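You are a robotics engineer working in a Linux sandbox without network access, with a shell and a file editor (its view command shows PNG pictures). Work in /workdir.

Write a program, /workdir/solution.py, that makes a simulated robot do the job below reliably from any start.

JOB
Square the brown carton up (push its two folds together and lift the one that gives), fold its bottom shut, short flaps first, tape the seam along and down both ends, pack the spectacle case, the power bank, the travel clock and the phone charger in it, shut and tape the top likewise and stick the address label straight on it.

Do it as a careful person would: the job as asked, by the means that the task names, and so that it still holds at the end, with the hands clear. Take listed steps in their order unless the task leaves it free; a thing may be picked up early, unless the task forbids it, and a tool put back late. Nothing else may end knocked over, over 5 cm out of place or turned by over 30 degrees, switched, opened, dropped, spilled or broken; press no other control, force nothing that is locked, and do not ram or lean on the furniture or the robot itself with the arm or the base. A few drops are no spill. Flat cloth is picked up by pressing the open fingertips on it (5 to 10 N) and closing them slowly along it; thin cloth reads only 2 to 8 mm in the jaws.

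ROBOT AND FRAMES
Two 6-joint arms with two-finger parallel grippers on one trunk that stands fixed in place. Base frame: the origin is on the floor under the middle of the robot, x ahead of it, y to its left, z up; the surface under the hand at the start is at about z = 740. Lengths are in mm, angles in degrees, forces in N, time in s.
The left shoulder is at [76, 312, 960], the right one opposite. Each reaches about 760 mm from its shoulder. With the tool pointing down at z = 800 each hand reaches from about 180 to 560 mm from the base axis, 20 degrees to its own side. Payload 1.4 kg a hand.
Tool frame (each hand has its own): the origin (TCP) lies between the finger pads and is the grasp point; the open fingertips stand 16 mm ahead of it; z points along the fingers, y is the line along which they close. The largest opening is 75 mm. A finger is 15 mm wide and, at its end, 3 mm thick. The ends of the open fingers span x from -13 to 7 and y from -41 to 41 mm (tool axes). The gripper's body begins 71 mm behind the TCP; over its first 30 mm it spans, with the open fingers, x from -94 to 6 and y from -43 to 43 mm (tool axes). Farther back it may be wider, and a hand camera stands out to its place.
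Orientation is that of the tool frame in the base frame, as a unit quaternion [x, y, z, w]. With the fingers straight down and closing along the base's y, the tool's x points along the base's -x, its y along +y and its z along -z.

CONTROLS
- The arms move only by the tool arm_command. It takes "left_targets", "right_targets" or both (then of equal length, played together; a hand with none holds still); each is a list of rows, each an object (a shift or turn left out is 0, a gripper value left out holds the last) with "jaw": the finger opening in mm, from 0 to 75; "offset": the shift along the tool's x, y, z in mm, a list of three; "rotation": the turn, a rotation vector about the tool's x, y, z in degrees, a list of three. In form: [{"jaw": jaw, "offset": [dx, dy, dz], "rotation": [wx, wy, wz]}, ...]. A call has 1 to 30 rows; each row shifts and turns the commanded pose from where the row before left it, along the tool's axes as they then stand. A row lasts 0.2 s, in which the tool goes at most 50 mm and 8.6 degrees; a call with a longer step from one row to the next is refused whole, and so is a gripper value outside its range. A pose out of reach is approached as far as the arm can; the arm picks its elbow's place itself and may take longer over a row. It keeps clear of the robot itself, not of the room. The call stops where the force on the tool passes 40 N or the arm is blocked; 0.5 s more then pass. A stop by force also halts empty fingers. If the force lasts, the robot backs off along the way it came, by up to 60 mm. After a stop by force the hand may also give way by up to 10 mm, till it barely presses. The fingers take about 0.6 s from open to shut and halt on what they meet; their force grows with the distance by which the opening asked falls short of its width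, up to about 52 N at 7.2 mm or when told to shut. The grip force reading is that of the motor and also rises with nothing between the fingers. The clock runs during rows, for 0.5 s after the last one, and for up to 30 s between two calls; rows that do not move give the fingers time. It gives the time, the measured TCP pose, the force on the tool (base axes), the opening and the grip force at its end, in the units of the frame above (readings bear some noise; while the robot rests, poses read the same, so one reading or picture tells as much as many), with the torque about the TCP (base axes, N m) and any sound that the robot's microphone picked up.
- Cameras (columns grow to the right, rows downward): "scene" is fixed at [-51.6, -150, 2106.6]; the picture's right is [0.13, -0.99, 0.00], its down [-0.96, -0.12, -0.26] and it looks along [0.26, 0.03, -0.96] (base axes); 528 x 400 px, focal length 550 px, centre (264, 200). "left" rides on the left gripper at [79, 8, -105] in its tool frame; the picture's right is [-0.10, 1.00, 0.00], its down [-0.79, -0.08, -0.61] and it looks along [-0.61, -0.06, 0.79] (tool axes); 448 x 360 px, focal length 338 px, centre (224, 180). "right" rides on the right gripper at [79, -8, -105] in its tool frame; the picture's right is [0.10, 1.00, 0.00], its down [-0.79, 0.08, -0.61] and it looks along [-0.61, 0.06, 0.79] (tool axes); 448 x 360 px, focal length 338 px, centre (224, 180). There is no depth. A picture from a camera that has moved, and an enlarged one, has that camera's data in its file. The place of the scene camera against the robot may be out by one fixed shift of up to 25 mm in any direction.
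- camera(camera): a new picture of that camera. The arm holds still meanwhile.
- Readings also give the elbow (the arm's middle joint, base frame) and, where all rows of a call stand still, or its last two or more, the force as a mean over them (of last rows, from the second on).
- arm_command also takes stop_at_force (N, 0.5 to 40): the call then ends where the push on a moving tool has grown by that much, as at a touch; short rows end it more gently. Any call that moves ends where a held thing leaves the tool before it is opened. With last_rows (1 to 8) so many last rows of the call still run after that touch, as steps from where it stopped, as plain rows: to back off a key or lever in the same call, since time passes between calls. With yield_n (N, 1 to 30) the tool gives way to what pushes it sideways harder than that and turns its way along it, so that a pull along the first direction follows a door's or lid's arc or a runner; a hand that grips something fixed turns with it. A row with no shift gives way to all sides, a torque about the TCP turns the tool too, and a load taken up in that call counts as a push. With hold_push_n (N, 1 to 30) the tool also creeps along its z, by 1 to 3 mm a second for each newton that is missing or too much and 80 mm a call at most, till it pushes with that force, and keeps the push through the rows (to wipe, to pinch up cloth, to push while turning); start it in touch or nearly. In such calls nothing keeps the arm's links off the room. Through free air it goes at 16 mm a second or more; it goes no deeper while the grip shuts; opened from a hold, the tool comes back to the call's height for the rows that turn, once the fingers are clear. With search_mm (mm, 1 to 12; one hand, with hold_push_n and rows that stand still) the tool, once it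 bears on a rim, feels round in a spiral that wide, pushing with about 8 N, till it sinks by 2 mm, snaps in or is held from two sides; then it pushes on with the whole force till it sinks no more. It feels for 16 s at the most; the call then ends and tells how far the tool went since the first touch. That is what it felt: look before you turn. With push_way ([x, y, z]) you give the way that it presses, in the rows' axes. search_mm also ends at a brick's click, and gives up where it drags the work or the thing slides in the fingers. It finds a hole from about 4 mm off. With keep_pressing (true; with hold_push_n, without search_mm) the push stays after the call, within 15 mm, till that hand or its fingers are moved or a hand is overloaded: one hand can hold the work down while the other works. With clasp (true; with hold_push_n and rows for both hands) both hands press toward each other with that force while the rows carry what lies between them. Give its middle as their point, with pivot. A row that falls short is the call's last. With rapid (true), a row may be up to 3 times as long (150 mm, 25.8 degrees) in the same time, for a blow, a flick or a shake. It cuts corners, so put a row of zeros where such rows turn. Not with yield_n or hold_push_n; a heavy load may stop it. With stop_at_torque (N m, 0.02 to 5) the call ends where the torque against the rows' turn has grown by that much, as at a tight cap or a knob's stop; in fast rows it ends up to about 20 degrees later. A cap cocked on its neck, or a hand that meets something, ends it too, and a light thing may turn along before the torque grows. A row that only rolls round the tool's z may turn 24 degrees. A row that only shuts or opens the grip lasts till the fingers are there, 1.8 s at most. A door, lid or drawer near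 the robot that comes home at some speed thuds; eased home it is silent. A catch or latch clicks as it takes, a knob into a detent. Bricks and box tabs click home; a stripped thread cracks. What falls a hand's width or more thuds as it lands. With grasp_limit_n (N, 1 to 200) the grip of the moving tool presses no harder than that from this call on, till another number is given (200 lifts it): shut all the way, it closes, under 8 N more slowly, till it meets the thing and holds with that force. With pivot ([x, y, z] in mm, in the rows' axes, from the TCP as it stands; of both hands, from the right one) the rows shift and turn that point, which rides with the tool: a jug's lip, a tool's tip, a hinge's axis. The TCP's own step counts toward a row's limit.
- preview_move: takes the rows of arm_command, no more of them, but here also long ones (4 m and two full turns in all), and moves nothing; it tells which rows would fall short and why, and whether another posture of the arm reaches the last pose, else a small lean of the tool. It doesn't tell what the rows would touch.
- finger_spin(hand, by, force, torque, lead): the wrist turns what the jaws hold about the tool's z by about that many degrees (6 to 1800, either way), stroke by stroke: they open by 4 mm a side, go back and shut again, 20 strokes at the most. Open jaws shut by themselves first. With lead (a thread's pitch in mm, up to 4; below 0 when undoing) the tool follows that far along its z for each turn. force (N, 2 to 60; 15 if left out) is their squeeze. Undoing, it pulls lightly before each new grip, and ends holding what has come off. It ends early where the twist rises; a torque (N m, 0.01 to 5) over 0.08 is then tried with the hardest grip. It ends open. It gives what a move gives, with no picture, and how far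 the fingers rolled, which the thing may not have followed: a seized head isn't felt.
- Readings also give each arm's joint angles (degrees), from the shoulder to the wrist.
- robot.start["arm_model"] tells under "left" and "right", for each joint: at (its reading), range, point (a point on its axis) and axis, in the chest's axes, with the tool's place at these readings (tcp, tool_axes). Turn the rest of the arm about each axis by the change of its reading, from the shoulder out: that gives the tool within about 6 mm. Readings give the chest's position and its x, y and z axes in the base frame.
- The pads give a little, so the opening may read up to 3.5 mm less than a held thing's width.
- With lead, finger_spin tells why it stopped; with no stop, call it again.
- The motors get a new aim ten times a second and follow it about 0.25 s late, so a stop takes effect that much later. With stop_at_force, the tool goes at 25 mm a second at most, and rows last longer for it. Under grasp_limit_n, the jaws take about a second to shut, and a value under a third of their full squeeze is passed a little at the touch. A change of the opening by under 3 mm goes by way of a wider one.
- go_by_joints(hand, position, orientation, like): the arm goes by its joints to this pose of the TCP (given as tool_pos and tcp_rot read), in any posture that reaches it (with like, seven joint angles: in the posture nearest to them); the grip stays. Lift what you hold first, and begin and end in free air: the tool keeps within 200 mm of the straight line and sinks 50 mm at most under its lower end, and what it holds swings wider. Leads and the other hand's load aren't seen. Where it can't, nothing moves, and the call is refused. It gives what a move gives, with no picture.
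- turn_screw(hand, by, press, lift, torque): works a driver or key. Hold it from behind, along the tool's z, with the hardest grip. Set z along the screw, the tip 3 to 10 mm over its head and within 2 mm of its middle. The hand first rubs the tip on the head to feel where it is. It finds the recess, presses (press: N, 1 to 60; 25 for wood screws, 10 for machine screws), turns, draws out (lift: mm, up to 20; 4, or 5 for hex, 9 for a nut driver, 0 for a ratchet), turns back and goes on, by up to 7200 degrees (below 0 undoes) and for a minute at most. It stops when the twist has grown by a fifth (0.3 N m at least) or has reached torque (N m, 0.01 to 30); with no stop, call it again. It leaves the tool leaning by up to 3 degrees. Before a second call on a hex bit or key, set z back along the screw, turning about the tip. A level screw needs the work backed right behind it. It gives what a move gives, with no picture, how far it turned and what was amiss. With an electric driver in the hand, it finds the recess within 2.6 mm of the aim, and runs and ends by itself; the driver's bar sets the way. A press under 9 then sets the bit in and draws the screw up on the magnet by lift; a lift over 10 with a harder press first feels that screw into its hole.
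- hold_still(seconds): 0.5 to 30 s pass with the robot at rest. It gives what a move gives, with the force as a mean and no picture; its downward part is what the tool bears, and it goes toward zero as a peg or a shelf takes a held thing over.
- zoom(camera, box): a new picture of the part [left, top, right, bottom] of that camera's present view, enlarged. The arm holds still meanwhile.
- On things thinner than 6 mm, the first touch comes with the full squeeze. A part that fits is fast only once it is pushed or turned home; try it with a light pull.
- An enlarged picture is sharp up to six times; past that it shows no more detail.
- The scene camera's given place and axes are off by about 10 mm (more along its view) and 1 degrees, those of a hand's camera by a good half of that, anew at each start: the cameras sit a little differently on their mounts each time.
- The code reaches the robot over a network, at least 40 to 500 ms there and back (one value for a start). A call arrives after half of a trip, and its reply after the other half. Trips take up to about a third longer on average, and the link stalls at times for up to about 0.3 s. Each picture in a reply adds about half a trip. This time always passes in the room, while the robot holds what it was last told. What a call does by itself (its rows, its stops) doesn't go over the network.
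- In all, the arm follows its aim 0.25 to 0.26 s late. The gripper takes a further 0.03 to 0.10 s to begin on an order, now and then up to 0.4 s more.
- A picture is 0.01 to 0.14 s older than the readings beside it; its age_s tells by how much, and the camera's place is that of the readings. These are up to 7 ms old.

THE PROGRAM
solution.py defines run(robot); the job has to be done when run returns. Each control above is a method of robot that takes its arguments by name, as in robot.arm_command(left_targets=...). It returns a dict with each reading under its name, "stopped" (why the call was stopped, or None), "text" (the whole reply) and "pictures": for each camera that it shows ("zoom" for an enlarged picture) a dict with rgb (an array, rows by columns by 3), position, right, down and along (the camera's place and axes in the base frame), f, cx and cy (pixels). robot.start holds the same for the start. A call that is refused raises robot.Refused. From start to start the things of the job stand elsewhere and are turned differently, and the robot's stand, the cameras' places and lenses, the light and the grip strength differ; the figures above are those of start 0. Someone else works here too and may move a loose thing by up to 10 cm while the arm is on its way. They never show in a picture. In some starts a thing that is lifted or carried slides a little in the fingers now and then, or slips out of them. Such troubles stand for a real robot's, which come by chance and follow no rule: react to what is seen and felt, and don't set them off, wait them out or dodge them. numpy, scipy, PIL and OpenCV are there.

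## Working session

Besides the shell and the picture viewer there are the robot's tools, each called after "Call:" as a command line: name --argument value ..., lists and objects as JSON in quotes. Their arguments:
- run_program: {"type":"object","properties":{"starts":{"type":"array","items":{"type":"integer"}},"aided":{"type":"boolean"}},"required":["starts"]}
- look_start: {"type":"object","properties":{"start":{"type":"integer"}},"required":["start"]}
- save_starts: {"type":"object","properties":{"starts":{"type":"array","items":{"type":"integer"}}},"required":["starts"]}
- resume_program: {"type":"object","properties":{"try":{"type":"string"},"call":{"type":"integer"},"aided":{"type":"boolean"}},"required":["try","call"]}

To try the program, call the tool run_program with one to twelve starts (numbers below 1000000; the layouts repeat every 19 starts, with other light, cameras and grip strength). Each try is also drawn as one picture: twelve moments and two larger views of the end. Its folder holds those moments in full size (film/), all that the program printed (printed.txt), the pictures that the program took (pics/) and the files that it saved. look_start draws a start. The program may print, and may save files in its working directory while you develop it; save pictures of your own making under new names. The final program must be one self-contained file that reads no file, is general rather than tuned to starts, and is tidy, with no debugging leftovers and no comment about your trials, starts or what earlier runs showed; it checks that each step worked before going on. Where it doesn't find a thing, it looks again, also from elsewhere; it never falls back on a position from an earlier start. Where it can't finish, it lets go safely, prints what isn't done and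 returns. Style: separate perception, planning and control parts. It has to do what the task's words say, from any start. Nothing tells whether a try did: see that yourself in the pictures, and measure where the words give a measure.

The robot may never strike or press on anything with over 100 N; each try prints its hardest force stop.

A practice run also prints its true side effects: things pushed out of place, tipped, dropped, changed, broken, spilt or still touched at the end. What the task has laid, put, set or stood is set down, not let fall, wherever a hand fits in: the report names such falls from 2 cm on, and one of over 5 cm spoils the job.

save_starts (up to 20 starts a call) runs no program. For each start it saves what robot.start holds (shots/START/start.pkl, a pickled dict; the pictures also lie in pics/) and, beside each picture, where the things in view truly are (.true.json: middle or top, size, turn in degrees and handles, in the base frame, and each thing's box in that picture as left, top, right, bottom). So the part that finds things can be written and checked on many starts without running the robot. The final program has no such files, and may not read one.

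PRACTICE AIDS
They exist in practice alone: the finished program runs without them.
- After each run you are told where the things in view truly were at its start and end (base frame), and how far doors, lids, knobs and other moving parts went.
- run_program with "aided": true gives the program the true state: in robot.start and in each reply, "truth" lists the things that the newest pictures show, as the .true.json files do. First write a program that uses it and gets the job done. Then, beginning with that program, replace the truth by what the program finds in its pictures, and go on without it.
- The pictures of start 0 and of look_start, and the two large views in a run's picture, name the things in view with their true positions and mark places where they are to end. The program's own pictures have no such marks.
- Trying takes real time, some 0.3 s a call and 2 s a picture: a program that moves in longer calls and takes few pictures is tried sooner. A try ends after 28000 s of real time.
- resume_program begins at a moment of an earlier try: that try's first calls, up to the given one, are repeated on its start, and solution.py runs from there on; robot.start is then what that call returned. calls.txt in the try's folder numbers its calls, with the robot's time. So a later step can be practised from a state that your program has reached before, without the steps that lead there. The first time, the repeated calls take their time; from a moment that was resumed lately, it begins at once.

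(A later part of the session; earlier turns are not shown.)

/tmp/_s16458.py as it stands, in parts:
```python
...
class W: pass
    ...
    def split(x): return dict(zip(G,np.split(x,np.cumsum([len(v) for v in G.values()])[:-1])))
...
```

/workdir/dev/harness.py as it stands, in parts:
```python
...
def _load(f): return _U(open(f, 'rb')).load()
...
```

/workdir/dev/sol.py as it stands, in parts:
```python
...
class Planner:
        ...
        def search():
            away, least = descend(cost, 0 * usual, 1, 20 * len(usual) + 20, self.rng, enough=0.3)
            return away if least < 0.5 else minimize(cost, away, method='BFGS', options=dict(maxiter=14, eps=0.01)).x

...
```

```bash
cd /workdir; grep "^#" runs/110_start112/log.txt | awk '$2>=176 && $2<=300' | grep -v "span\|turned\|down \|DONE" | cut -c1-215 | awk '$2<215 || $2>229' | head -42
```

```text
# 176 STEP 5 standing it up
# 176 tumble {middle=-23.6 skew=4.4 short_by=0.6 x=0.5 z=20.8 turning_x=9.4 yaw=-5.7} 25.4 l2s28:s label=-0 pen0.0
# 176 tumble {middle=-55.3 skew=-0.7 short_by=-0.0 x=-0.0 z=20.8 turning_x=-31.8 yaw=-0.0} 50.4 l2s28:s label=-0 pen21.4
# 187 carton 0.89 400,-133/3.1 c89.2 f[0 0 0 0] err [-9.9  1.2 -0.3] | bw:91 carton 410,-133,742 y-86 t0 lw:89 rw:89
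# 187 tumble {middle=-18.0 skew=5.3 short_by=-2.6 x=1.3 z=0.8 turning_x=-1.2 yaw=-6.1} 0.6  pen0.0
# 199 carton 0.90 402,-151/-4.2 c88.6 f[0 0 0 0] err [-7.4  0.3  0. ] | bw:92 carton 333,-144,866 y-94 t90 lw:88 rw:88
# 200 STEP 6 folding the short bottom flaps
# 200 tumble {middle=-20.0 skew=0.0 short_by=0.0 x=0.0 z=0.0 turning_x=0.0 yaw=0.0} 0.0  pen0.0
# 213 carton 0.90 403,-135/0.4 c90.8 f[0 0 0 0] err [-8.6  0.6  0. ] | bw:89 carton 335,-137,866 y-89 t90 lw:91 rw:91
# 213 fold {x=-24.3 left_lean=-1.4 right_lean=-1.2 left_tilt=8.2 right_tilt=8.4} 7.7  pen7.1
# 231 carton 0.95 404,-133/0.8 c90.2 f[ 3 -5 88 88] err [-7.4  0.3  0. ] | bw:90 carton 335,-135,866 y-89 t90 lbf:94 lw:90 rbf:95 rw:90
# 232 STEP 7 folding the long bottom flaps
# 232 fold {y=7.2 left_tilt=44.1 left_lean=-19.0 first_tilt=55.0 last_tilt=43.1 first_lean=14.2 last_lean=14.6} 2.5 r4*J4=88 pen0.0
# 235 (-18, 0) [-17.4 -26.3] [ 1.   2.4 -1. ] [ 0.2  1.  -1.5] bw:90 carton 335,-135,866 y-89 t90 lbf:94 lw:90 rbf:95 rw:90
# 236 (0, 0) [ -0.8 -26.6] [-0.7  1.  -0.7] [16.3  2.2 -5.3] bw:90 carton 335,-135,866 y-89 t90 lbf:94 lw:90 rbf:95 rw:90
# 237 (12, 4) [11.1  6.4] [-0.9  3.3 -0.7] [ 5.4 -0.  -2.5] bbf:9 bw:88 carton 335,-133,866 y-93 t88 fbf:10 lbf:94 lw:92 rbf:95 rw:92
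# 238 (26, 7) [24.3 12. ] [-1.8  2.5 -1.2] [13.9 -4.7 -4.3] bbf:14 bw:90 carton 332,-133,866 y-93 t90 fbf:23 ftf:5 lbf:94 lw:90 rbf:95 rw:90
# 239 (36, 8) [40.3 16.3] [ 3.6  3.2 -3.1] [18.8 -4.3 -1.4] bbf:14 bw:90 carton 329,-133,866 y-93 t90 fbf:43 ftf:7 lbf:94 lw:90 rbf:95 rw:90
# 240 (36, 9.3) [50.1 29.1] [  3.3   4.  -11. ] [10.4 -2.5  0.5] bbf:15 bw:89 carton 318,-131,865 y-95 t90 fbf:62 ftf:10 lbf:94 lw:91 rbf:95 rw:91
# 241 (36, 10.6) [62.2 36.7] [  6.2  10.2 -17.3] [ 8.8 -3.6 -2.3] bbf:10 bw:90 carton 309,-123,866 y-97 t90 fbf:76 ftf:6 lbf:94 lw:90 rbf:94 rw:90
# 242 (50, 8) [81.5 70.3] [ 17.6  22.7 -27.7] [-21.2  -8.4 -14.1] bw:92 carton 272,-106,866 y-101 t90 fbf:47 ftf:6? lbf:94 lw:88 rbf:94 rw:88
# 243 (68, 7.6) [92.9 88.1] [  8.4  22.7 -26.2] [-17.3 -11.9 -20.9] bw:91 carton 266,-103,866 y-102 t90 fbf:58 ftf:6? lbf:94 lw:89 rbf:94 rw:89
# 244 (84, 7.5) [112.8 102.8] [ -2.5  21.2 -31.7] [ -4.5 -12.  -23. ] bw:91 carton 257,-104,866 y-100 t90 fbf:72 ftf:6? lbf:101 lw:89 rbf:94 rw:89
# 245 (91, 8.5) [120.9 112.9] [ -7.4  21.4 -32.4] [ -0.5 -13.9 -27. ] bw:91 carton 253,-103,866 y-100 t90 fbf:78 ftf:6? lbf:105 lw:89 rbf:94 rw:89
# 247 left [] bw:88 carton 267,-116,866 y-103 t90 fbf:45 lbf:94 lw:92 rbf:94 rw:92
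# 251 carton 0.91 337,-127/-13.4 c92.0 f[43 -1 88 88] err [-5.1  4.4  0. ] | bw:88 carton 267,-116,866 y-103 t90 fbf:45 lbf:94 lw:92 rbf:94 rw:92
# 256 carton 0.89 337,-127/-13.4 c91.3 f[43 -1 88 88] err [-5.3  4.9  0. ] | bw:88 carton 267,-116,866 y-103 t90 fbf:45 lbf:94 lw:92 rbf:94 rw:92
# 256 tumble {middle=-20.0 skew=0.0 short_by=0.0 x=0.0 z=0.0 turning_x=0.0 yaw=0.0} 0.0  pen0.0
# 269 carton 0.95 402,-134/1.7 c90.9 f[43 -1 88 88] err [-7.3 -0.3  0. ] | bw:90 carton 333,-137,866 y-89 t90 fbf:45 lbf:94 lw:90 rbf:94 rw:90
# 269 fold {y=8.2 left_tilt=44.5 left_lean=-18.9 first_tilt=55.2 last_tilt=42.4 first_lean=13.8 last_lean=14.2} 3.0 r4*J4=89 pen0.0
# 272 (-18, 0) [-17.4] [ 1.8  2.  -3.7] [ 4.1 -0.1 -0.4] bw:90 carton 333,-137,866 y-89 t90 fbf:45 lbf:94 lw:90 rbf:94 rw:90
# 273 (0, 0) [0.6] [0.5 0.8 0.6] [ 4.4 -0.8 -0.4] bw:90 carton 333,-137,866 y-89 t90 fbf:45 lbf:94 lw:90 rbf:94 rw:90
# 274 (12, 4) [14.5] [ 2.1  2.5 -1.3] [ 4.4 -0.8 -0.4] bw:90 carton 333,-137,866 y-89 t90 fbf:45 lbf:94 lw:90 rbf:94 rw:90
# 275 (26, 7) [29.1] [ 2.3  1.5 -2.7] [ 4.4 -0.8 -0.4] bw:90 carton 333,-137,866 y-89 t90 fbf:45 lbf:94 lw:90 rbf:94 rw:90
# 276 (36, 8) [38.5] [ 2.4  1.8 -1.9] [ 4.4 -0.8 -0.4] bw:90 carton 333,-137,866 y-89 t90 fbf:45 lbf:94 lw:90 rbf:94 rw:90
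# 277 (50, 8) [59.5] [ 6.   8.1 -8.4] [ 4.4 -0.8 -0.4] bw:90 carton 353,-132,866 y-91 t90 fbf:46 lbf:94 lw:90 rbf:94 rw:90
# 278 (68, 7.6) [73.] [ 6.2  6.5 -5.7] [ 4.4 -0.8 -0.4] bw:90 carton 355,-132,866 y-91 t90 fbf:70 lbf:94 lw:90 rbf:94 rw:90
# 279 (84, 7.5) [81.2] [ 3.2  6.1 -0.4] [ 4.4 -0.8 -0.4] bw:90 carton 355,-132,866 y-91 t90 fbf:85 lbf:94 lw:90 rbf:94 rw:90
# 280 (91, 8.5) [83.4] [ 3.9 -0.1  3.8] [ 4.4 -0.8 -0.4] bw:90 carton 354,-132,866 y-91 t90 fbf:90 lbf:94 lw:90 rbf:94 rw:90
# 281 (-18, 0) [-28.2] [ 4.6 -0.   4.1] [7.  1.6 7.7] bbf:3 bw:90 carton 352,-132,866 y-91 t90 fbf:90 lbf:94 lw:90 rbf:94 rw:90
# 282 (0, 0) [-22.] [ 4.6 -0.   4.1] [13.7  1.8 -0.8] bw:90 carton 347,-132,866 y-91 t90 fbf:91 ftf:5 lbf:94 lw:90 rbf:94 rw:90
# 283 (12, 4) [14.7] [3.8 0.1 2.6] [-3.7  1.8  3.6] bbf:6 bw:90 carton 324,-132,862 y-91 t87 fbf:91 ftf:17 lbf:94 lw:90 rbf:94 rw:90
```

```bash
cd /workdir; sed -n 1,140p src/40_views.py; dev/py <<'EOF'
import re
for s in (112,136,117,113,114,115,116,118,126,127,129):
    job=sol._load(f'runs/110_start{s}/state_2.pkl')[0]
    L=open(f'runs/110_start{s}/log.txt').read()
    e=np.array([[float(x) for x in m.split()] for m in re.findall(r'carton 0\.\d+ .*? err \[([^\]]*)\]',L)])
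    print(s,re.search(r'cal (\d+ [\d.]+)',L)[1],*[f'{h.offsets} {h.base[:3,3]}' for h in job.hands],np.median(e,0)[:2])
EOF
```

```text
# ======================================================================================================
# PERCEPTION
# ======================================================================================================

FINGER_OUTLINE = ((7, 16), (-3, 16), (-15, 0), (-45, -30), (-94, -45), (-94, -60), (7, -60))


def grown(mask, pixels):
    disc = cv2.getStructuringElement(cv2.MORPH_ELLIPSE, (2 * pixels + 1,) * 2)
    return cv2.dilate(mask.astype(np.uint8), disc) > 0


class View:
    """A hand camera's picture with the camera's true pose and the part of it that the robot hides."""

    def __init__(self, picture, arm, other):
        self.rgb = np.array(picture['rgb'], np.uint8)
        self.focal, self.centre = picture['f'], vec(picture['cx'], picture['cy']) - 0.5
        self.arm, self.mount = arm, arm.mount_in(picture)
        self.posture = arm.posture(arm.read)
        self.pose = self._kinds = None
        self.locate()
        self.hidden = self._robot_mask(arm, other)

    def locate(self):
        """Works out the camera's pose by the arm's present calibration."""
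        self.pose = self.arm.pose_in(self.posture) @ self.mount @ self.arm.mount_error

    def local(self, points):
        return (points - self.pose[:3, 3]) @ self.pose[:3, :3]

    def pixels(self, points):
        local = self.local(points)
        return self.centre + self.focal * local[..., :2] / np.maximum(local[..., 2:], 15)

    def bearings(self, pixels):
        flat = (np.asarray(pixels, float) - self.centre) / self.focal
        return unit(np.concatenate([flat, np.ones_like(flat[..., :1])], axis=-1))

    def at_height(self, pixels, z):
        rays = self.bearings(pixels) @ self.pose[:3, :3].T
        return self.pose[:3, 3] + rays * (z - self.pose[2, 3]) / np.minimum(rays[..., 2:], -0.05)

    def shows(self, points):
        """Which points lie in the part of the picture that the robot leaves free."""
        free = sampled((~self.hidden).astype(np.uint8), self.pixels(points).reshape(1, -1, 2))
        return (free.reshape(points.shape[:-1]) > 0) & (self.local(points)[..., 2] > 50)

    def coloured(self, colours):
        """The mask of the pixels that have one of the named colours."""
        if self._kinds is None:
            self._kinds = colour_kinds(tints(blurred(self.rgb, 0.9)) - self.arm.table_tint)
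        return np.isin([*COLOURS, 'black'], colours)[self._kinds]

    def covered(self, solids):
        """The mask of the pixels on which convex solids, each given by its corners, are seen."""
        mask = np.zeros(self.rgb.shape[:2], np.uint8)
        for corners in solids:
            if self.local(corners)[:, 2].max() > 15:
                cv2.fillConvexPoly(mask, cv2.convexHull(np.round(self.pixels(corners)).astype(np.int32)), 1)
        return mask > 0

    def _robot_mask(self, arm, other):
        solids = [place(arm.pose, [(x, sign * (arm.width / 2 + out * (8 - 0.3 * z)), z)
                                   for x, z in FINGER_OUTLINE for out in (0, 1)]) for sign in (-1, 1)]
        solids.append(Box(arm.pose @ shift(-44, 0, -69), vec(50, 48, 11)).corners())
        ball = unit(np.vstack([CUBE, np.eye(3), -np.eye(3)]))
        solids += [centre + 1.25 * radius * ball for centre, radius in zip(*other.spheres(other.joints))]
        pixels = np.indices(self.rgb.shape[1::-1]).T[2::4, 2::4]
        on_deck = DECK.distance(self.at_height(pixels, DECK.pose[2, 3] + DECK.half[2])) < 1
        return grown(self.covered(solids) | on_deck.repeat(4, axis=0).repeat(4, axis=1), 5)


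def matched_features(views):
    """Features seen in two views: the numbers of the views and the bearings in each."""
    sift = cv2.SIFT_create(700, contrastThreshold=0.015, enable_precise_upscale=True)
    found = {}
    for number, view in enumerate(views):
        free = (~grown(view.hidden, 18)).astype(np.uint8)
        keys, codes = sift.detectAndCompute(cv2.cvtColor(view.rgb, cv2.COLOR_RGB2GRAY), free)
        if len(keys) >= 15:
            found[number] = view.bearings([key.pt for key in keys]), np.sqrt(codes / codes.sum(1, keepdims=True))
    matches = [np.zeros((0, 8))]
    for i, j in combinations(found, 2):
        unlike = 1 - found[i][1] @ found[j][1].T
        best_two = np.partition(unlike, 1, axis=1)
        distinct = best_two[:, 0] < 0.56 * best_two[:, 1]
        a, b = found[i][0][distinct], found[j][0][unlike.argmin(axis=1)[distinct]]
        if len(np.unique(b, axis=0)) < 15:
            continue
        _, fitting = cv2.findEssentialMat(a[:, :2] / a[:, 2:], b[:, :2] / b[:, 2:], np.eye(3), cv2.RANSAC,
                                          0.995, 1.2 / views[i].focal, 200)
        if fitting is not None and fitting.sum() >= 15:
            matches.append(np.column_stack([np.full((len(a), 2), (i, j)), a, b])[fitting[:, 0] > 0])
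    matches = np.vstack(matches)
    return matches[:, 0].astype(int), matches[:, 1].astype(int), matches[:, 2:5], matches[:, 5:]


def sight_lines(views, matches):
    """For each match: the first camera's place, the way to the second, and the two rays."""
    i, j, a, b = matches
    poses = np.array([view.pose for view in views])
    return (poses[i, :3, 3], poses[j, :3, 3] - poses[i, :3, 3],
            np.einsum('nij,nj->ni', poses[i, :3, :3], a), np.einsum('nij,nj->ni', poses[j, :3, :3], b))


def misses(views, matches):
    """By how many pixels the two rays of each match pass one another."""
    _, between, u, v = sight_lines(views, matches)
    across_u, across_v = np.cross(between, u), np.cross(between, v)
    spread = np.sqrt((across_u ** 2 + across_v ** 2).sum(axis=1) + 1e-6)
    return views[0].focal * (across_u * v).sum(axis=1) / spread


def feature_points(views, matches, tolerance):
    """The places of the features whose rays meet within so many pixels and at a useful angle."""
    origin, between, u, v = sight_lines(views, matches)
    across = np.cross(u, v)
    size = (across ** 2).sum(axis=1) + 1e-9
    reach = (np.cross(between, v) * across).sum(axis=1) / size
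    good = (size > 0.06) & (reach > 100) & (reach < 1000) & (np.abs(misses(views, matches)) < tolerance)
    return (origin + u * reach[:, None])[good]


class Calibration:
    """Finds each arm's joint offsets, camera mount and base shift from features seen in many postures."""

    SPREAD = vec(0.4, 0.5, 0.5, 2, 2, 2, 4, 4, 7, 0.5, 0.5, 0.5, 3, 3, 3)

    def __init__(self, arms):
        self.arms = arms
        # The readings are taken as about right with the tool straight down in the middle of its range.
        self.middles = [joints_for(arm.side, shift(400, 200 * arm.side, 800) @ DOWN) for arm in arms]
        self.sags = [sag(arm.side, middle) for arm, middle in zip(arms, self.middles)]

    def _misses(self, values, views, matches):
        for arm, own, middle, sagged in zip(self.arms, values.reshape(len(self.arms), -1), self.middles, self.sags):
            arm.offsets, arm.mount_error = own[:6], shift(*own[6:9]) @ spin(own[9:12])
            read, true = link_frames(arm.side, [middle, middle + own[:6] + sagged])[-1][:, :3, 3]
            arm.base = shift(*(own[12:] + read - true))
112 2752 0.40 [ 0.3 -0.2  0.4 -0.8  0.1 -0.9] [-1.4  1.1  6.6] [ 0.2  0.   0.3  5.3 -0.7  4. ] [21.3 -7.5  4.2] [-4.4  0.9]
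136 5883 0.33 [-0.  -0.2  0.9 -1.6 -0.8  0.1] [ 8.6 -0.5 11.1] [ 0.1 -0.1  0.7  1.4  1.6 -4.1] [16.  11.2 10. ] [3.2 3. ]
117 3764 0.42 [-0.4 -0.1  0.8 -1.7 -0.9 -1.3] [ 3.1  0.5 10.9] [-0.1 -0.5  0.7  1.6  1.6 -3.6] [15.3 14.6  6.7] [5.1 3.1]
113 3883 0.40 [-0.3  0.1  0.3  0.7 -0.6 -4. ] [  7.4 -10.8   7.6] [-0.2 -0.4 -1.1  0.   0.1  1.3] [-3.8 -1.1 -0.2] [-1.2 -3.5]
114 3890 0.33 [ 0.1 -0.1  0.2  3.1  1.3  2.1] [14.  -1.9 -2.3] [-0.1  0.1  0.2 -2.1  0.6 -1.2] [-5.8  4.2  2.2] [-4.5 -0.7]
115 6348 0.32 [-0.  -0.7  0.3  0.2  0.2  2.9] [ 7.8 -0.7  3.7] [ 0.5 -0.7 -0.4  0.9  2.3  0.2] [ 7.5  8.1 -1.4] [3.3 2.3]
116 3267 0.30 [ 0.1  0.1  0.2  0.5 -0.1 -0.3] [1.8 2.  5.5] [-0.5 -0.3 -0.2  0.6 -2.1  1.9] [ 0.5 -2.6 -2. ] [-6.2  2.3]
118 5771 0.35 [-0.  -0.3  0.4  3.8 -0.   0.2] [17.2 -2.5  0.1] [-0.9 -0.1  0.  -3.4 -2.9 -0.7] [-16.   -2.5   3.8] [-6.1 -1.6]
126 7503 0.36 [ 0.1 -0.4  0.3  0.5  0.1  2.2] [ 1.  -0.5  4.6] [ 0.5 -0.2  0.1  3.3  1.2  1.7] [14.1 -2.1  4.6] [-5.7 -1.2]
127 5778 0.34 [ 0.4 -0.4 -0.  -3.5  1.7  0.6] [-14.2  -2.1   4.9] [ 0.1 -0.   0.2 -3.2  1.1 -1.4] [-7.2  3.1  6.5] [-0.5 -0.8]
129 2620 0.30 [ 0.1 -0.4 -0.3  1.  -0.7 -0.4] [3.8 2.9 0.5] [-0.  -0.6  0.   1.2 -1.   4.5] [ 3.  -8.2  0.8] [-3.4 -2. ]
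```

```bash
cd /workdir && wc -l src/*.py && cat src/65_handling.py
```

```text
   171 src/10_geometry.py
   226 src/20_robot.py
   169 src/30_things.py
   171 src/40_views.py
   287 src/45_finding.py
   237 src/50_planning.py
   387 src/55_movements.py
   195 src/60_control.py
   329 src/65_handling.py
   615 src/70_job.py
  2787 total
class Worker:
    """Joins perception, planning and the driver into the acts that the steps of the job are made of."""

    HOVER = 70.0
    SWEEP = ((290, 280, -150), (580, 230, -100), (580, 0, -330), (480, 120, -560), (420, 340, -740),
             (290, 0, -550), (240, 130, -350))      # spots to look at: x, then y for each hand
    BETWEEN_HANDS = list(product(range(240, 480, 30), range(10, 170, 30)))      # spots that both hands can reach

    def __init__(self, robot):
        self.rng = np.random.default_rng(0)
        self.driver = Driver(robot)
        self.hands = self.left, self.right = self.driver.hands
        self.planner = Planner(self.hands, self.rng)
        self.table = self.carton = self.leaflet = None
        self.items, self.gun, self.feeder = goods(), Gun(), Feeder()
        self.carton_views = []      # the pictures in which the carton was last found
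        self.possible = []          # other states that the carton may be in if the present step fails
        self.lost = []              # things that have to be looked for
        self.failures = 0           # how often the present step has failed

    def note(self, thing):
        """Tells the planner where a thing or the carton now is."""
        if isinstance(thing, Carton):
            self.carton = thing
        self.planner.obstacles[thing.name] = thing.boxes()

    def both(self, aims_for):
        return {hand: aims_for(hand.side) for hand in self.hands}

    def travel(self, goals, jaw=None, rest=0):
        """Takes one hand or both through free air to postures or aims, by another way if the robot refuses one."""
        goals = {hand: hand.solve(goal.pose) if isinstance(goal, Aim) else goal for hand, goal in goals.items()}
        for _ in range(2):
            with suppress(FellShort):
                return self.swing_to(goals, jaw, rest)
            for hand in goals:
                self.edge_away(hand, 30)
        self.swing_to(goals, jaw, rest)

    def swing_to(self, goals, jaw, rest):
        speed = BRISK if any(hand.load for hand in goals) else FAST
        widest = max([hand.width for hand in goals] + [jaw or 0])
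        for hand in goals:
            if not hand.in_step and self.planner.gap(hand, hand.joints) > 15:
                self.driver.get_in_step(hand)
            if jaw is not None and jaw < widest - 5 and self.planner.room_gap(hand, goals[hand], widest) < 15:
                self.driver.play({one: [replace(one.aim, jaw=jaw)] for one in goals}, rest=1)
                widest = jaw
        if len(goals) == 2 and self.planner.free_together(goals, widest):
            self.driver.swing({hand: [goal] for hand, goal in goals.items()}, jaw, speed, rest)
            return
        for hand in sorted(goals, key=lambda hand: -self.planner.arm_gap(hand, goals[hand])):
            self.driver.swing({hand: self.planner.route(hand, goals[hand], widest)}, jaw, speed, rest)

    def stand_aside(self, *hands):
        self.travel({hand: aside(hand.side) for hand in hands})

    def look(self, sights):
        """Takes a picture with each hand named, given (points to see, eye point) for it."""
        border = np.clip(np.mean([eye[1] for _, eye in sights.values()]), -215, 215) if len(sights) == 2 else None
        self.travel({hand: self.planner.look_posture(hand, targets, vec(*eye), border)
                     for hand, (targets, eye) in sights.items()}, OPEN)
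        return self.driver.views(sights)

    def sweep_table(self, scatter=0.0):
        views = []
        for x, *ys in self.SWEEP:
            views += self.look({hand: (vec(x, y, TABLE) + np.outer((-70, 0, 70), (0, 1, 0)),
                                       vec(140 + 0.35 * x, max(0.7 * y + 90 * hand.side, -540), 1140)
                                       + scatter * self.rng.normal(size=3)) for hand, y in zip(self.hands, ys)})
        return views

    def spot(self, thing, views, near=None, doubt=30):
        """Looks for a thing in some views and notes it if it is there."""
        def likely(spot):
            return (self.table.may_hold(spot) and min(reach_to(side, spot) for side in thing.SIDES) < 760
                    and (near is None or norm(spot - thing.solids()[0].mean(axis=0)[:2]) < near))

        others = [other for other in (self.feeder, *self.items) if other is not thing and other.pose is not None]
        behind = [self.leaflet.corners()] * ('red' not in thing.colours)
        if 'white' in thing.colours:
            behind += [box.corners() for other in others for box in other.boxes()]
        pose, quality = find_thing(thing, views, behind, likely, doubt)
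        dbg('spot', thing.name, round(quality, 2), vs_truth(thing, pose))
        keep('spot', (thing, views[:2], behind, pose))
        if quality < 0.45:
            return False
        thing.pose = pose
        self.note(thing)
        return True

    def seek(self, things):
        """Looks over the whole table for things, again from elsewhere for those that it misses."""
        for scatter in (0, 40, 70):
            views = self.sweep_table(scatter)
            things = [thing for thing in things if not self.spot(thing, views)]
            if not things:
                return
        raise Setback('not found: ' + ', '.join(thing.name for thing in things))

    def inspect(self, hand, thing):
        """Has a close look at a thing, and looks round for it if it is no longer there."""
        middle = np.vstack(thing.solids()).mean(axis=0)
        towards = unit(vec(60, 300 * hand.side, middle[2]) - middle)
        for height, scatter in ((290, 0), (400, 0), (380, 70), (380, 70)):
            targets = np.vstack(thing.solids())[::5] + scatter * self.rng.normal(size=3) * (1, 1, 0)
            if self.spot(thing, self.look({hand: (targets, middle + 80 * towards + height * UP)}), near=200):
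                return
        self.seek([thing])

    def see_carton(self, expected, loose=(), hands=None, others=()):
        """Finds the carton about as it is expected, or in one of some other states. Looks from further places
        if it matches badly."""
        self.note(expected)
        self.planner.obstacles['carton'] += [box for other in others for box in other.boxes()]
        frame, self.carton_views = on_table(expected.x, expected.y, expected.yaw), []
        corners = np.vstack([box.corners() for box in self.planner.obstacles['carton']])
        for scatter, enough in ((0, 0.86), (50, 0.8), (70, 0.72)):
            sights = {hand: (corners[hand.side * (corners[:, 1] - expected.y) > -150],
                             place(frame, (-150, 260 * hand.side, 380 + 0.45 * np.ptp(corners[:, 2])))
                             + scatter * self.rng.normal(size=3))
                      for hand in hands or self.hands if not hand.load}
            self.carton_views += self.look(sights)
            matches = [find_carton(state, self.carton_views, loose, 60 + scatter) for state in (expected, *others)]
            found, quality = max(matches, key=lambda match: match[1] + 0.015 * (match is matches[0]))
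            dbg('carton', '%.2f' % quality, carton_vs_truth(found))
            keep('carton', (expected, self.carton_views, loose, found))
            if quality > enough:
                self.note(found)
                self.possible = []
                return
        raise Setback('the carton is not as it should be')

    def displaced(self, hand, thing, grip, doubt=30):
        """How far, and by what angle, a look from where the hand is finds a grip on a thing to have moved."""
        before = thing.pose
        if not self.spot(thing, self.driver.views([hand], swung=doubt > 1), 130, doubt):
            return vec(np.inf, np.inf)
        turned = heading(inv(before) @ thing.pose)
        thing.pose = thing.pose @ rz(wrap(turned, thing.symmetry) - turned)
        return vec(*apart(before @ grip, thing.pose @ grip))

    def hover(self, hand, thing, grip, sure):
        """Brings the open hand over its grip on a thing; tells whether the thing is still there."""
        self.travel({hand: Aim(thing.pose @ grip).moved(self.HOVER * UP)}, OPEN)
        return sure or (self.displaced(hand, thing, grip) < (15, 12)).all()

    def grasp(self, hand, thing, grip, sure):
        """From over the grip, goes down and shuts the fingers on a thing; tells whether they have it as planned."""
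        aim = Aim(thing.pose @ grip, thing.jaw, at=(0, 0, 0))
        self.driver.move({hand: aim.moved(38 * UP)}, BRISK)
        self.driver.settle(hand, tolerance=2)
        self.driver.move({hand: aim})
        if hand.error()[2] < 9:
            self.driver.settle(hand, tolerance=2)
            dbg('grasp', hand.error())
            if ((sure or (self.displaced(hand, thing, grip, doubt=1) < 20).all())
                    and abs(self.driver.grip(hand, 0) + 1.5 - thing.width) < 4.5):
                return True
        self.let_go(hand, thing.jaw)
        thing.pose = aim.pose @ inv(grip)
        return False

    def let_go(self, hand, jaw):
        hand.load = Load()
        self.driver.move({hand: hand.here()})
        self.driver.grip(hand, jaw)
        self.driver.move({hand: hand.aim.moved(self.HOVER * UP)}, BRISK)

    def lift(self, hand, thing, grip):
        self.planner.obstacles.pop(thing.name, None)
        hand.load = thing.load(grip)
        self.driver.move({hand: hand.aim.moved(self.HOVER * UP)}, BRISK)

    def set_down(self, hand, thing, grip, pose):
        """Carries a held thing to a pose on the table, or as near as the arm reaches, and lets go of it there."""
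        inward = unit(vec(60, 300 * hand.side, TABLE) - pose[:3, 3])
        pose = max((shift(*by * inward) @ pose for by in (0, 6, 12, 24)),
                   key=lambda pose: min(hand.margin(hand.solve(shift(z=self.HOVER) @ pose @ grip)), 0))
        aim = Aim(pose @ grip, at=(0, 0, 0))
        self.travel({hand: aim.moved(self.HOVER * UP)})
        self.driver.move({hand: aim.moved(18 * UP)}, BRISK)
        if norm(hand.error()) > 16:     # it has turned in the fingers and touches early; a lighter grip lets it turn back
            self.driver.grip(hand, thing.width - 2)
        self.driver.move({hand: aim.moved(-6 * UP)}, 1.5 * CREEP)
        dbg('set down', hand.error(), hand.width)
        self.let_go(hand, thing.jaw)
        thing.pose = pose
        self.note(thing)

    def crowding(self, thing, pose, zones=(), room=35):
        """A cost for laying a thing at a pose: near the table's edge, in a zone to keep free or close to others."""
        corners = np.vstack([box.corners()[::2] for box in thing.boxes(pose)])
        points = (corners[:, None] + corners).reshape(-1, 3) / 2 + 10 * UP
        others = [box for other in (self.feeder, self.gun, self.carton, *self.items) if other is not thing
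                  for box in self.planner.obstacles.get(other.name, ())] + [self.leaflet]
        return (shortfall(self.table.room(corners), 8) + shortfall(min(box.distance(points).min() for box in others), room)
                + sum(shortfall(zone.distance(points).min(), 12) for zone in zones)
                + max(70 - self.table.room([pose[:, 3]]), 0) / 15)

    def best_side(self, hand, item, pose, grip):
        """Of the grips that are alike by an item's symmetry, the easiest with the item at a pose, and its cost."""
        grips = [rz(angle) @ grip for angle in range(0, 360, item.symmetry)]
        costs = [self.planner.strain({hand: [Aim(pose @ one, item.jaw).moved(up * UP) for up in (0, self.HOVER)]},
                                     (item.name,), ('table',), alone=True)
                 if abs(hand.solve(pose @ one)[5]) < 140 else np.inf for one in grips]
        return grips[np.argmin(costs)], min(costs)

    def push_out(self, hand, item):
        """Pushes an item away from the robot's deck or the feeder, beside which the open hand has no room."""
        def penalty(heading, **_):
            pose = shift(*along(rz(heading), 60)) @ item.pose
            return self.crowding(item, pose, room=10) + shortfall(self.elbow_room(item, pose), 65) / 4

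        plans = [self.planner.best(lambda **settings: {hand: pushing_out(item, **settings)},
                                   dict(heading=(heading, 20), lean=(22, 8), tilt=(0, 20), turned=(turned, 8)),
                                   penalty, touching=('table',), ignore=(item.name,), alone=True)
                 for heading in sorted(range(0, 360, 45), key=penalty)[:2] for turned in (90, -90)]
        dbg('push out', *[part for plan in plans for part in plan])
        over, *further = pushing_out(item, **min(plans, key=lambda plan: plan[1])[0])
        self.travel({hand: over}, 0, rest=3)
        self.driver.settle(hand, tolerance=2)
        self.driver.move({hand: further})
        self.inspect(hand, item)

    def elbow_room(self, item, pose):
        """How far an item at a pose is from what overhangs the table: the robot's deck and the label."""
        over = item.solids(pose)[0] * (1, 1, 0) + (TABLE + Feeder.LABEL[2]) * UP
        return min(box.distance(over).min() for box in (DECK, *self.feeder.boxes()))

    def plan_shift(self, hand, item, starts, penalty, pushes=2):
        """The grip and the pose for moving an item to about one of some places (x, y, yaw)."""
        plans = []
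        for quarters, (x, y, yaw) in product(range(0, 4, item.symmetry // 90), starts):
            def paths(x, y, yaw, tilt, roll):
                grip = item_grip(item, quarters, tilt, roll)
                return {hand: [Aim(pose @ grip, item.jaw).moved(up * UP) for up in (0, self.HOVER)
                               for pose in (item.pose, on_table(x, y, yaw - 90 * quarters))]}

            if abs(hand.solve(item.pose @ item_grip(item, quarters))[5]) < 120 - 30 * (item.symmetry == 90):
                settings = dict(x=(x, 30), y=(y, 30), yaw=(yaw, 40), tilt=(0, 18), roll=(0, 6))
                chosen, cost = self.planner.best(
                    paths, settings, lambda x, y, yaw, **_: penalty(on_table(x, y, yaw)),
                    ignore=(item.name,), touching=('table',), alone=True)
                plans.append((item_grip(item, quarters, chosen['tilt'], chosen['roll']),
                              on_table(chosen['x'], chosen['y'], chosen['yaw'] - 90 * quarters), cost))
        dbg('shift plan', item.name, np.array([plan[2] for plan in plans]))
        grip, pose, cost = min(plans, key=lambda plan: plan[2])
        if cost > 10 and pushes and self.elbow_room(item, item.pose) < 50:
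            self.push_out(hand, item)
            return self.plan_shift(hand, item, starts, penalty, pushes - 1)
        if cost > 120 * (1 + self.failures):
            raise Setback(f'the {item.name} is out of the {hand.name} arm\'s reach')
        return grip, pose

    def carry(self, hand, item, spots, penalty):
        """Takes an item to near that one of some spots at which a penalty is least."""
        self.stand_aside(self.planner.other(hand))
        starts = sorted([(*spot, yaw) for spot in spots for yaw in (0, -45, -90, 45)],
                        key=lambda start: penalty(on_table(*start)))[:2]
        self.set_down(hand, item, *self.pick_up(hand, item, lambda: self.plan_shift(hand, item, starts, penalty)))

    def move_item(self, item, spots, penalty):
        """The left hand moves an item. The right one brings it first if it lies too far over on its side."""
        from_left, from_right = (reach_to(hand.side, item.pose[:, 3]) for hand in self.hands)
        if from_left > max(from_right, 595):
            self.carry(self.right, item, self.BETWEEN_HANDS,
                       lambda pose: self.crowding(item, pose, room=25) + (norm(pose[:2, 3] - (340, 70)) / 60) ** 2)
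        self.carry(self.left, item, spots, penalty)

    def pick_up(self, hand, thing, plan):
        """Lifts a thing by the grip that `plan` gives first; plans anew if the thing is found to have moved."""
        sure = False    # that the thing has not moved, and only looked so from close by, in the hand's shadow
        for _ in range(4):
            grip, *further = plan()
            before = thing.pose
            if self.hover(hand, thing, grip, sure) and self.grasp(hand, thing, grip, sure):
                self.lift(hand, thing, grip)
                return (grip, *further)
            if sure and thing.size[0] < 1.3 * thing.size[1]:
                thing.pose = thing.pose @ rz(90)    # its length may have been taken for its width
            self.inspect(hand, thing)
            sure = not sure and apart(before, thing.pose)[0] < 9
        raise Setback(f'the {thing.name} could not be gripped')

    def withdraw(self):
        """Takes the force off both hands and draws them away from what they are close to."""
        with suppress(Setback):
            self.driver.move({hand: hand.here() for hand in self.hands}, BRISK)
        for hand in 3 * self.hands:
            self.edge_away(hand)

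    def edge_away(self, hand, gap=18):
        if self.planner.gap(hand, hand.joints) < gap:
            with suppress(FellShort):
                self.driver.move({hand: hand.here().moved(self.planner.way_out(hand))})

    def recover(self):
        """Frees the hands, lays back what they hold and finds out anew how things stand."""
        for hand in self.hands:
            if hand.load.thing and self.driver.grip(hand, 0) < 8:
                thing, held = hand.load.thing, hand.pose @ inv(hand.load.grip)
                hand.load, thing.pose = Load(), on_table(*held[:2, 3], heading(held))
                self.lost.append(thing)
        self.withdraw()
        for hand in self.hands:
            if hand.load.thing:
                self.stand_aside(self.planner.other(hand))
                self.set_down(hand, hand.load.thing, hand.load.grip, hand.load.thing.pose)
        if self.carton:
            self.see_carton(self.carton, loose=(8,), others=self.possible)
        while self.lost:
            self.inspect(self.hands[bool(self.lost[0].pose[1, 3] < 0)], self.lost[0])
            self.lost.pop(0)

    def attempt(self, step, tries=6):
        """Does a step. After a setback it puts things in order and tries again."""
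        for self.failures in range(tries):
            try:
                if self.failures:
                    self.recover()
                return step()
            except Exception as setback:    # also a refused call, or a picture that makes no sense
                dbg('SETBACK', setback, '|', *[f'{f.name}:{f.lineno}' for f in traceback.extract_tb(setback.__traceback__)[1:5]], echo=True)
                reason = str(setback)
                print(f'Setback: {reason}')
        raise Setback(reason)
```

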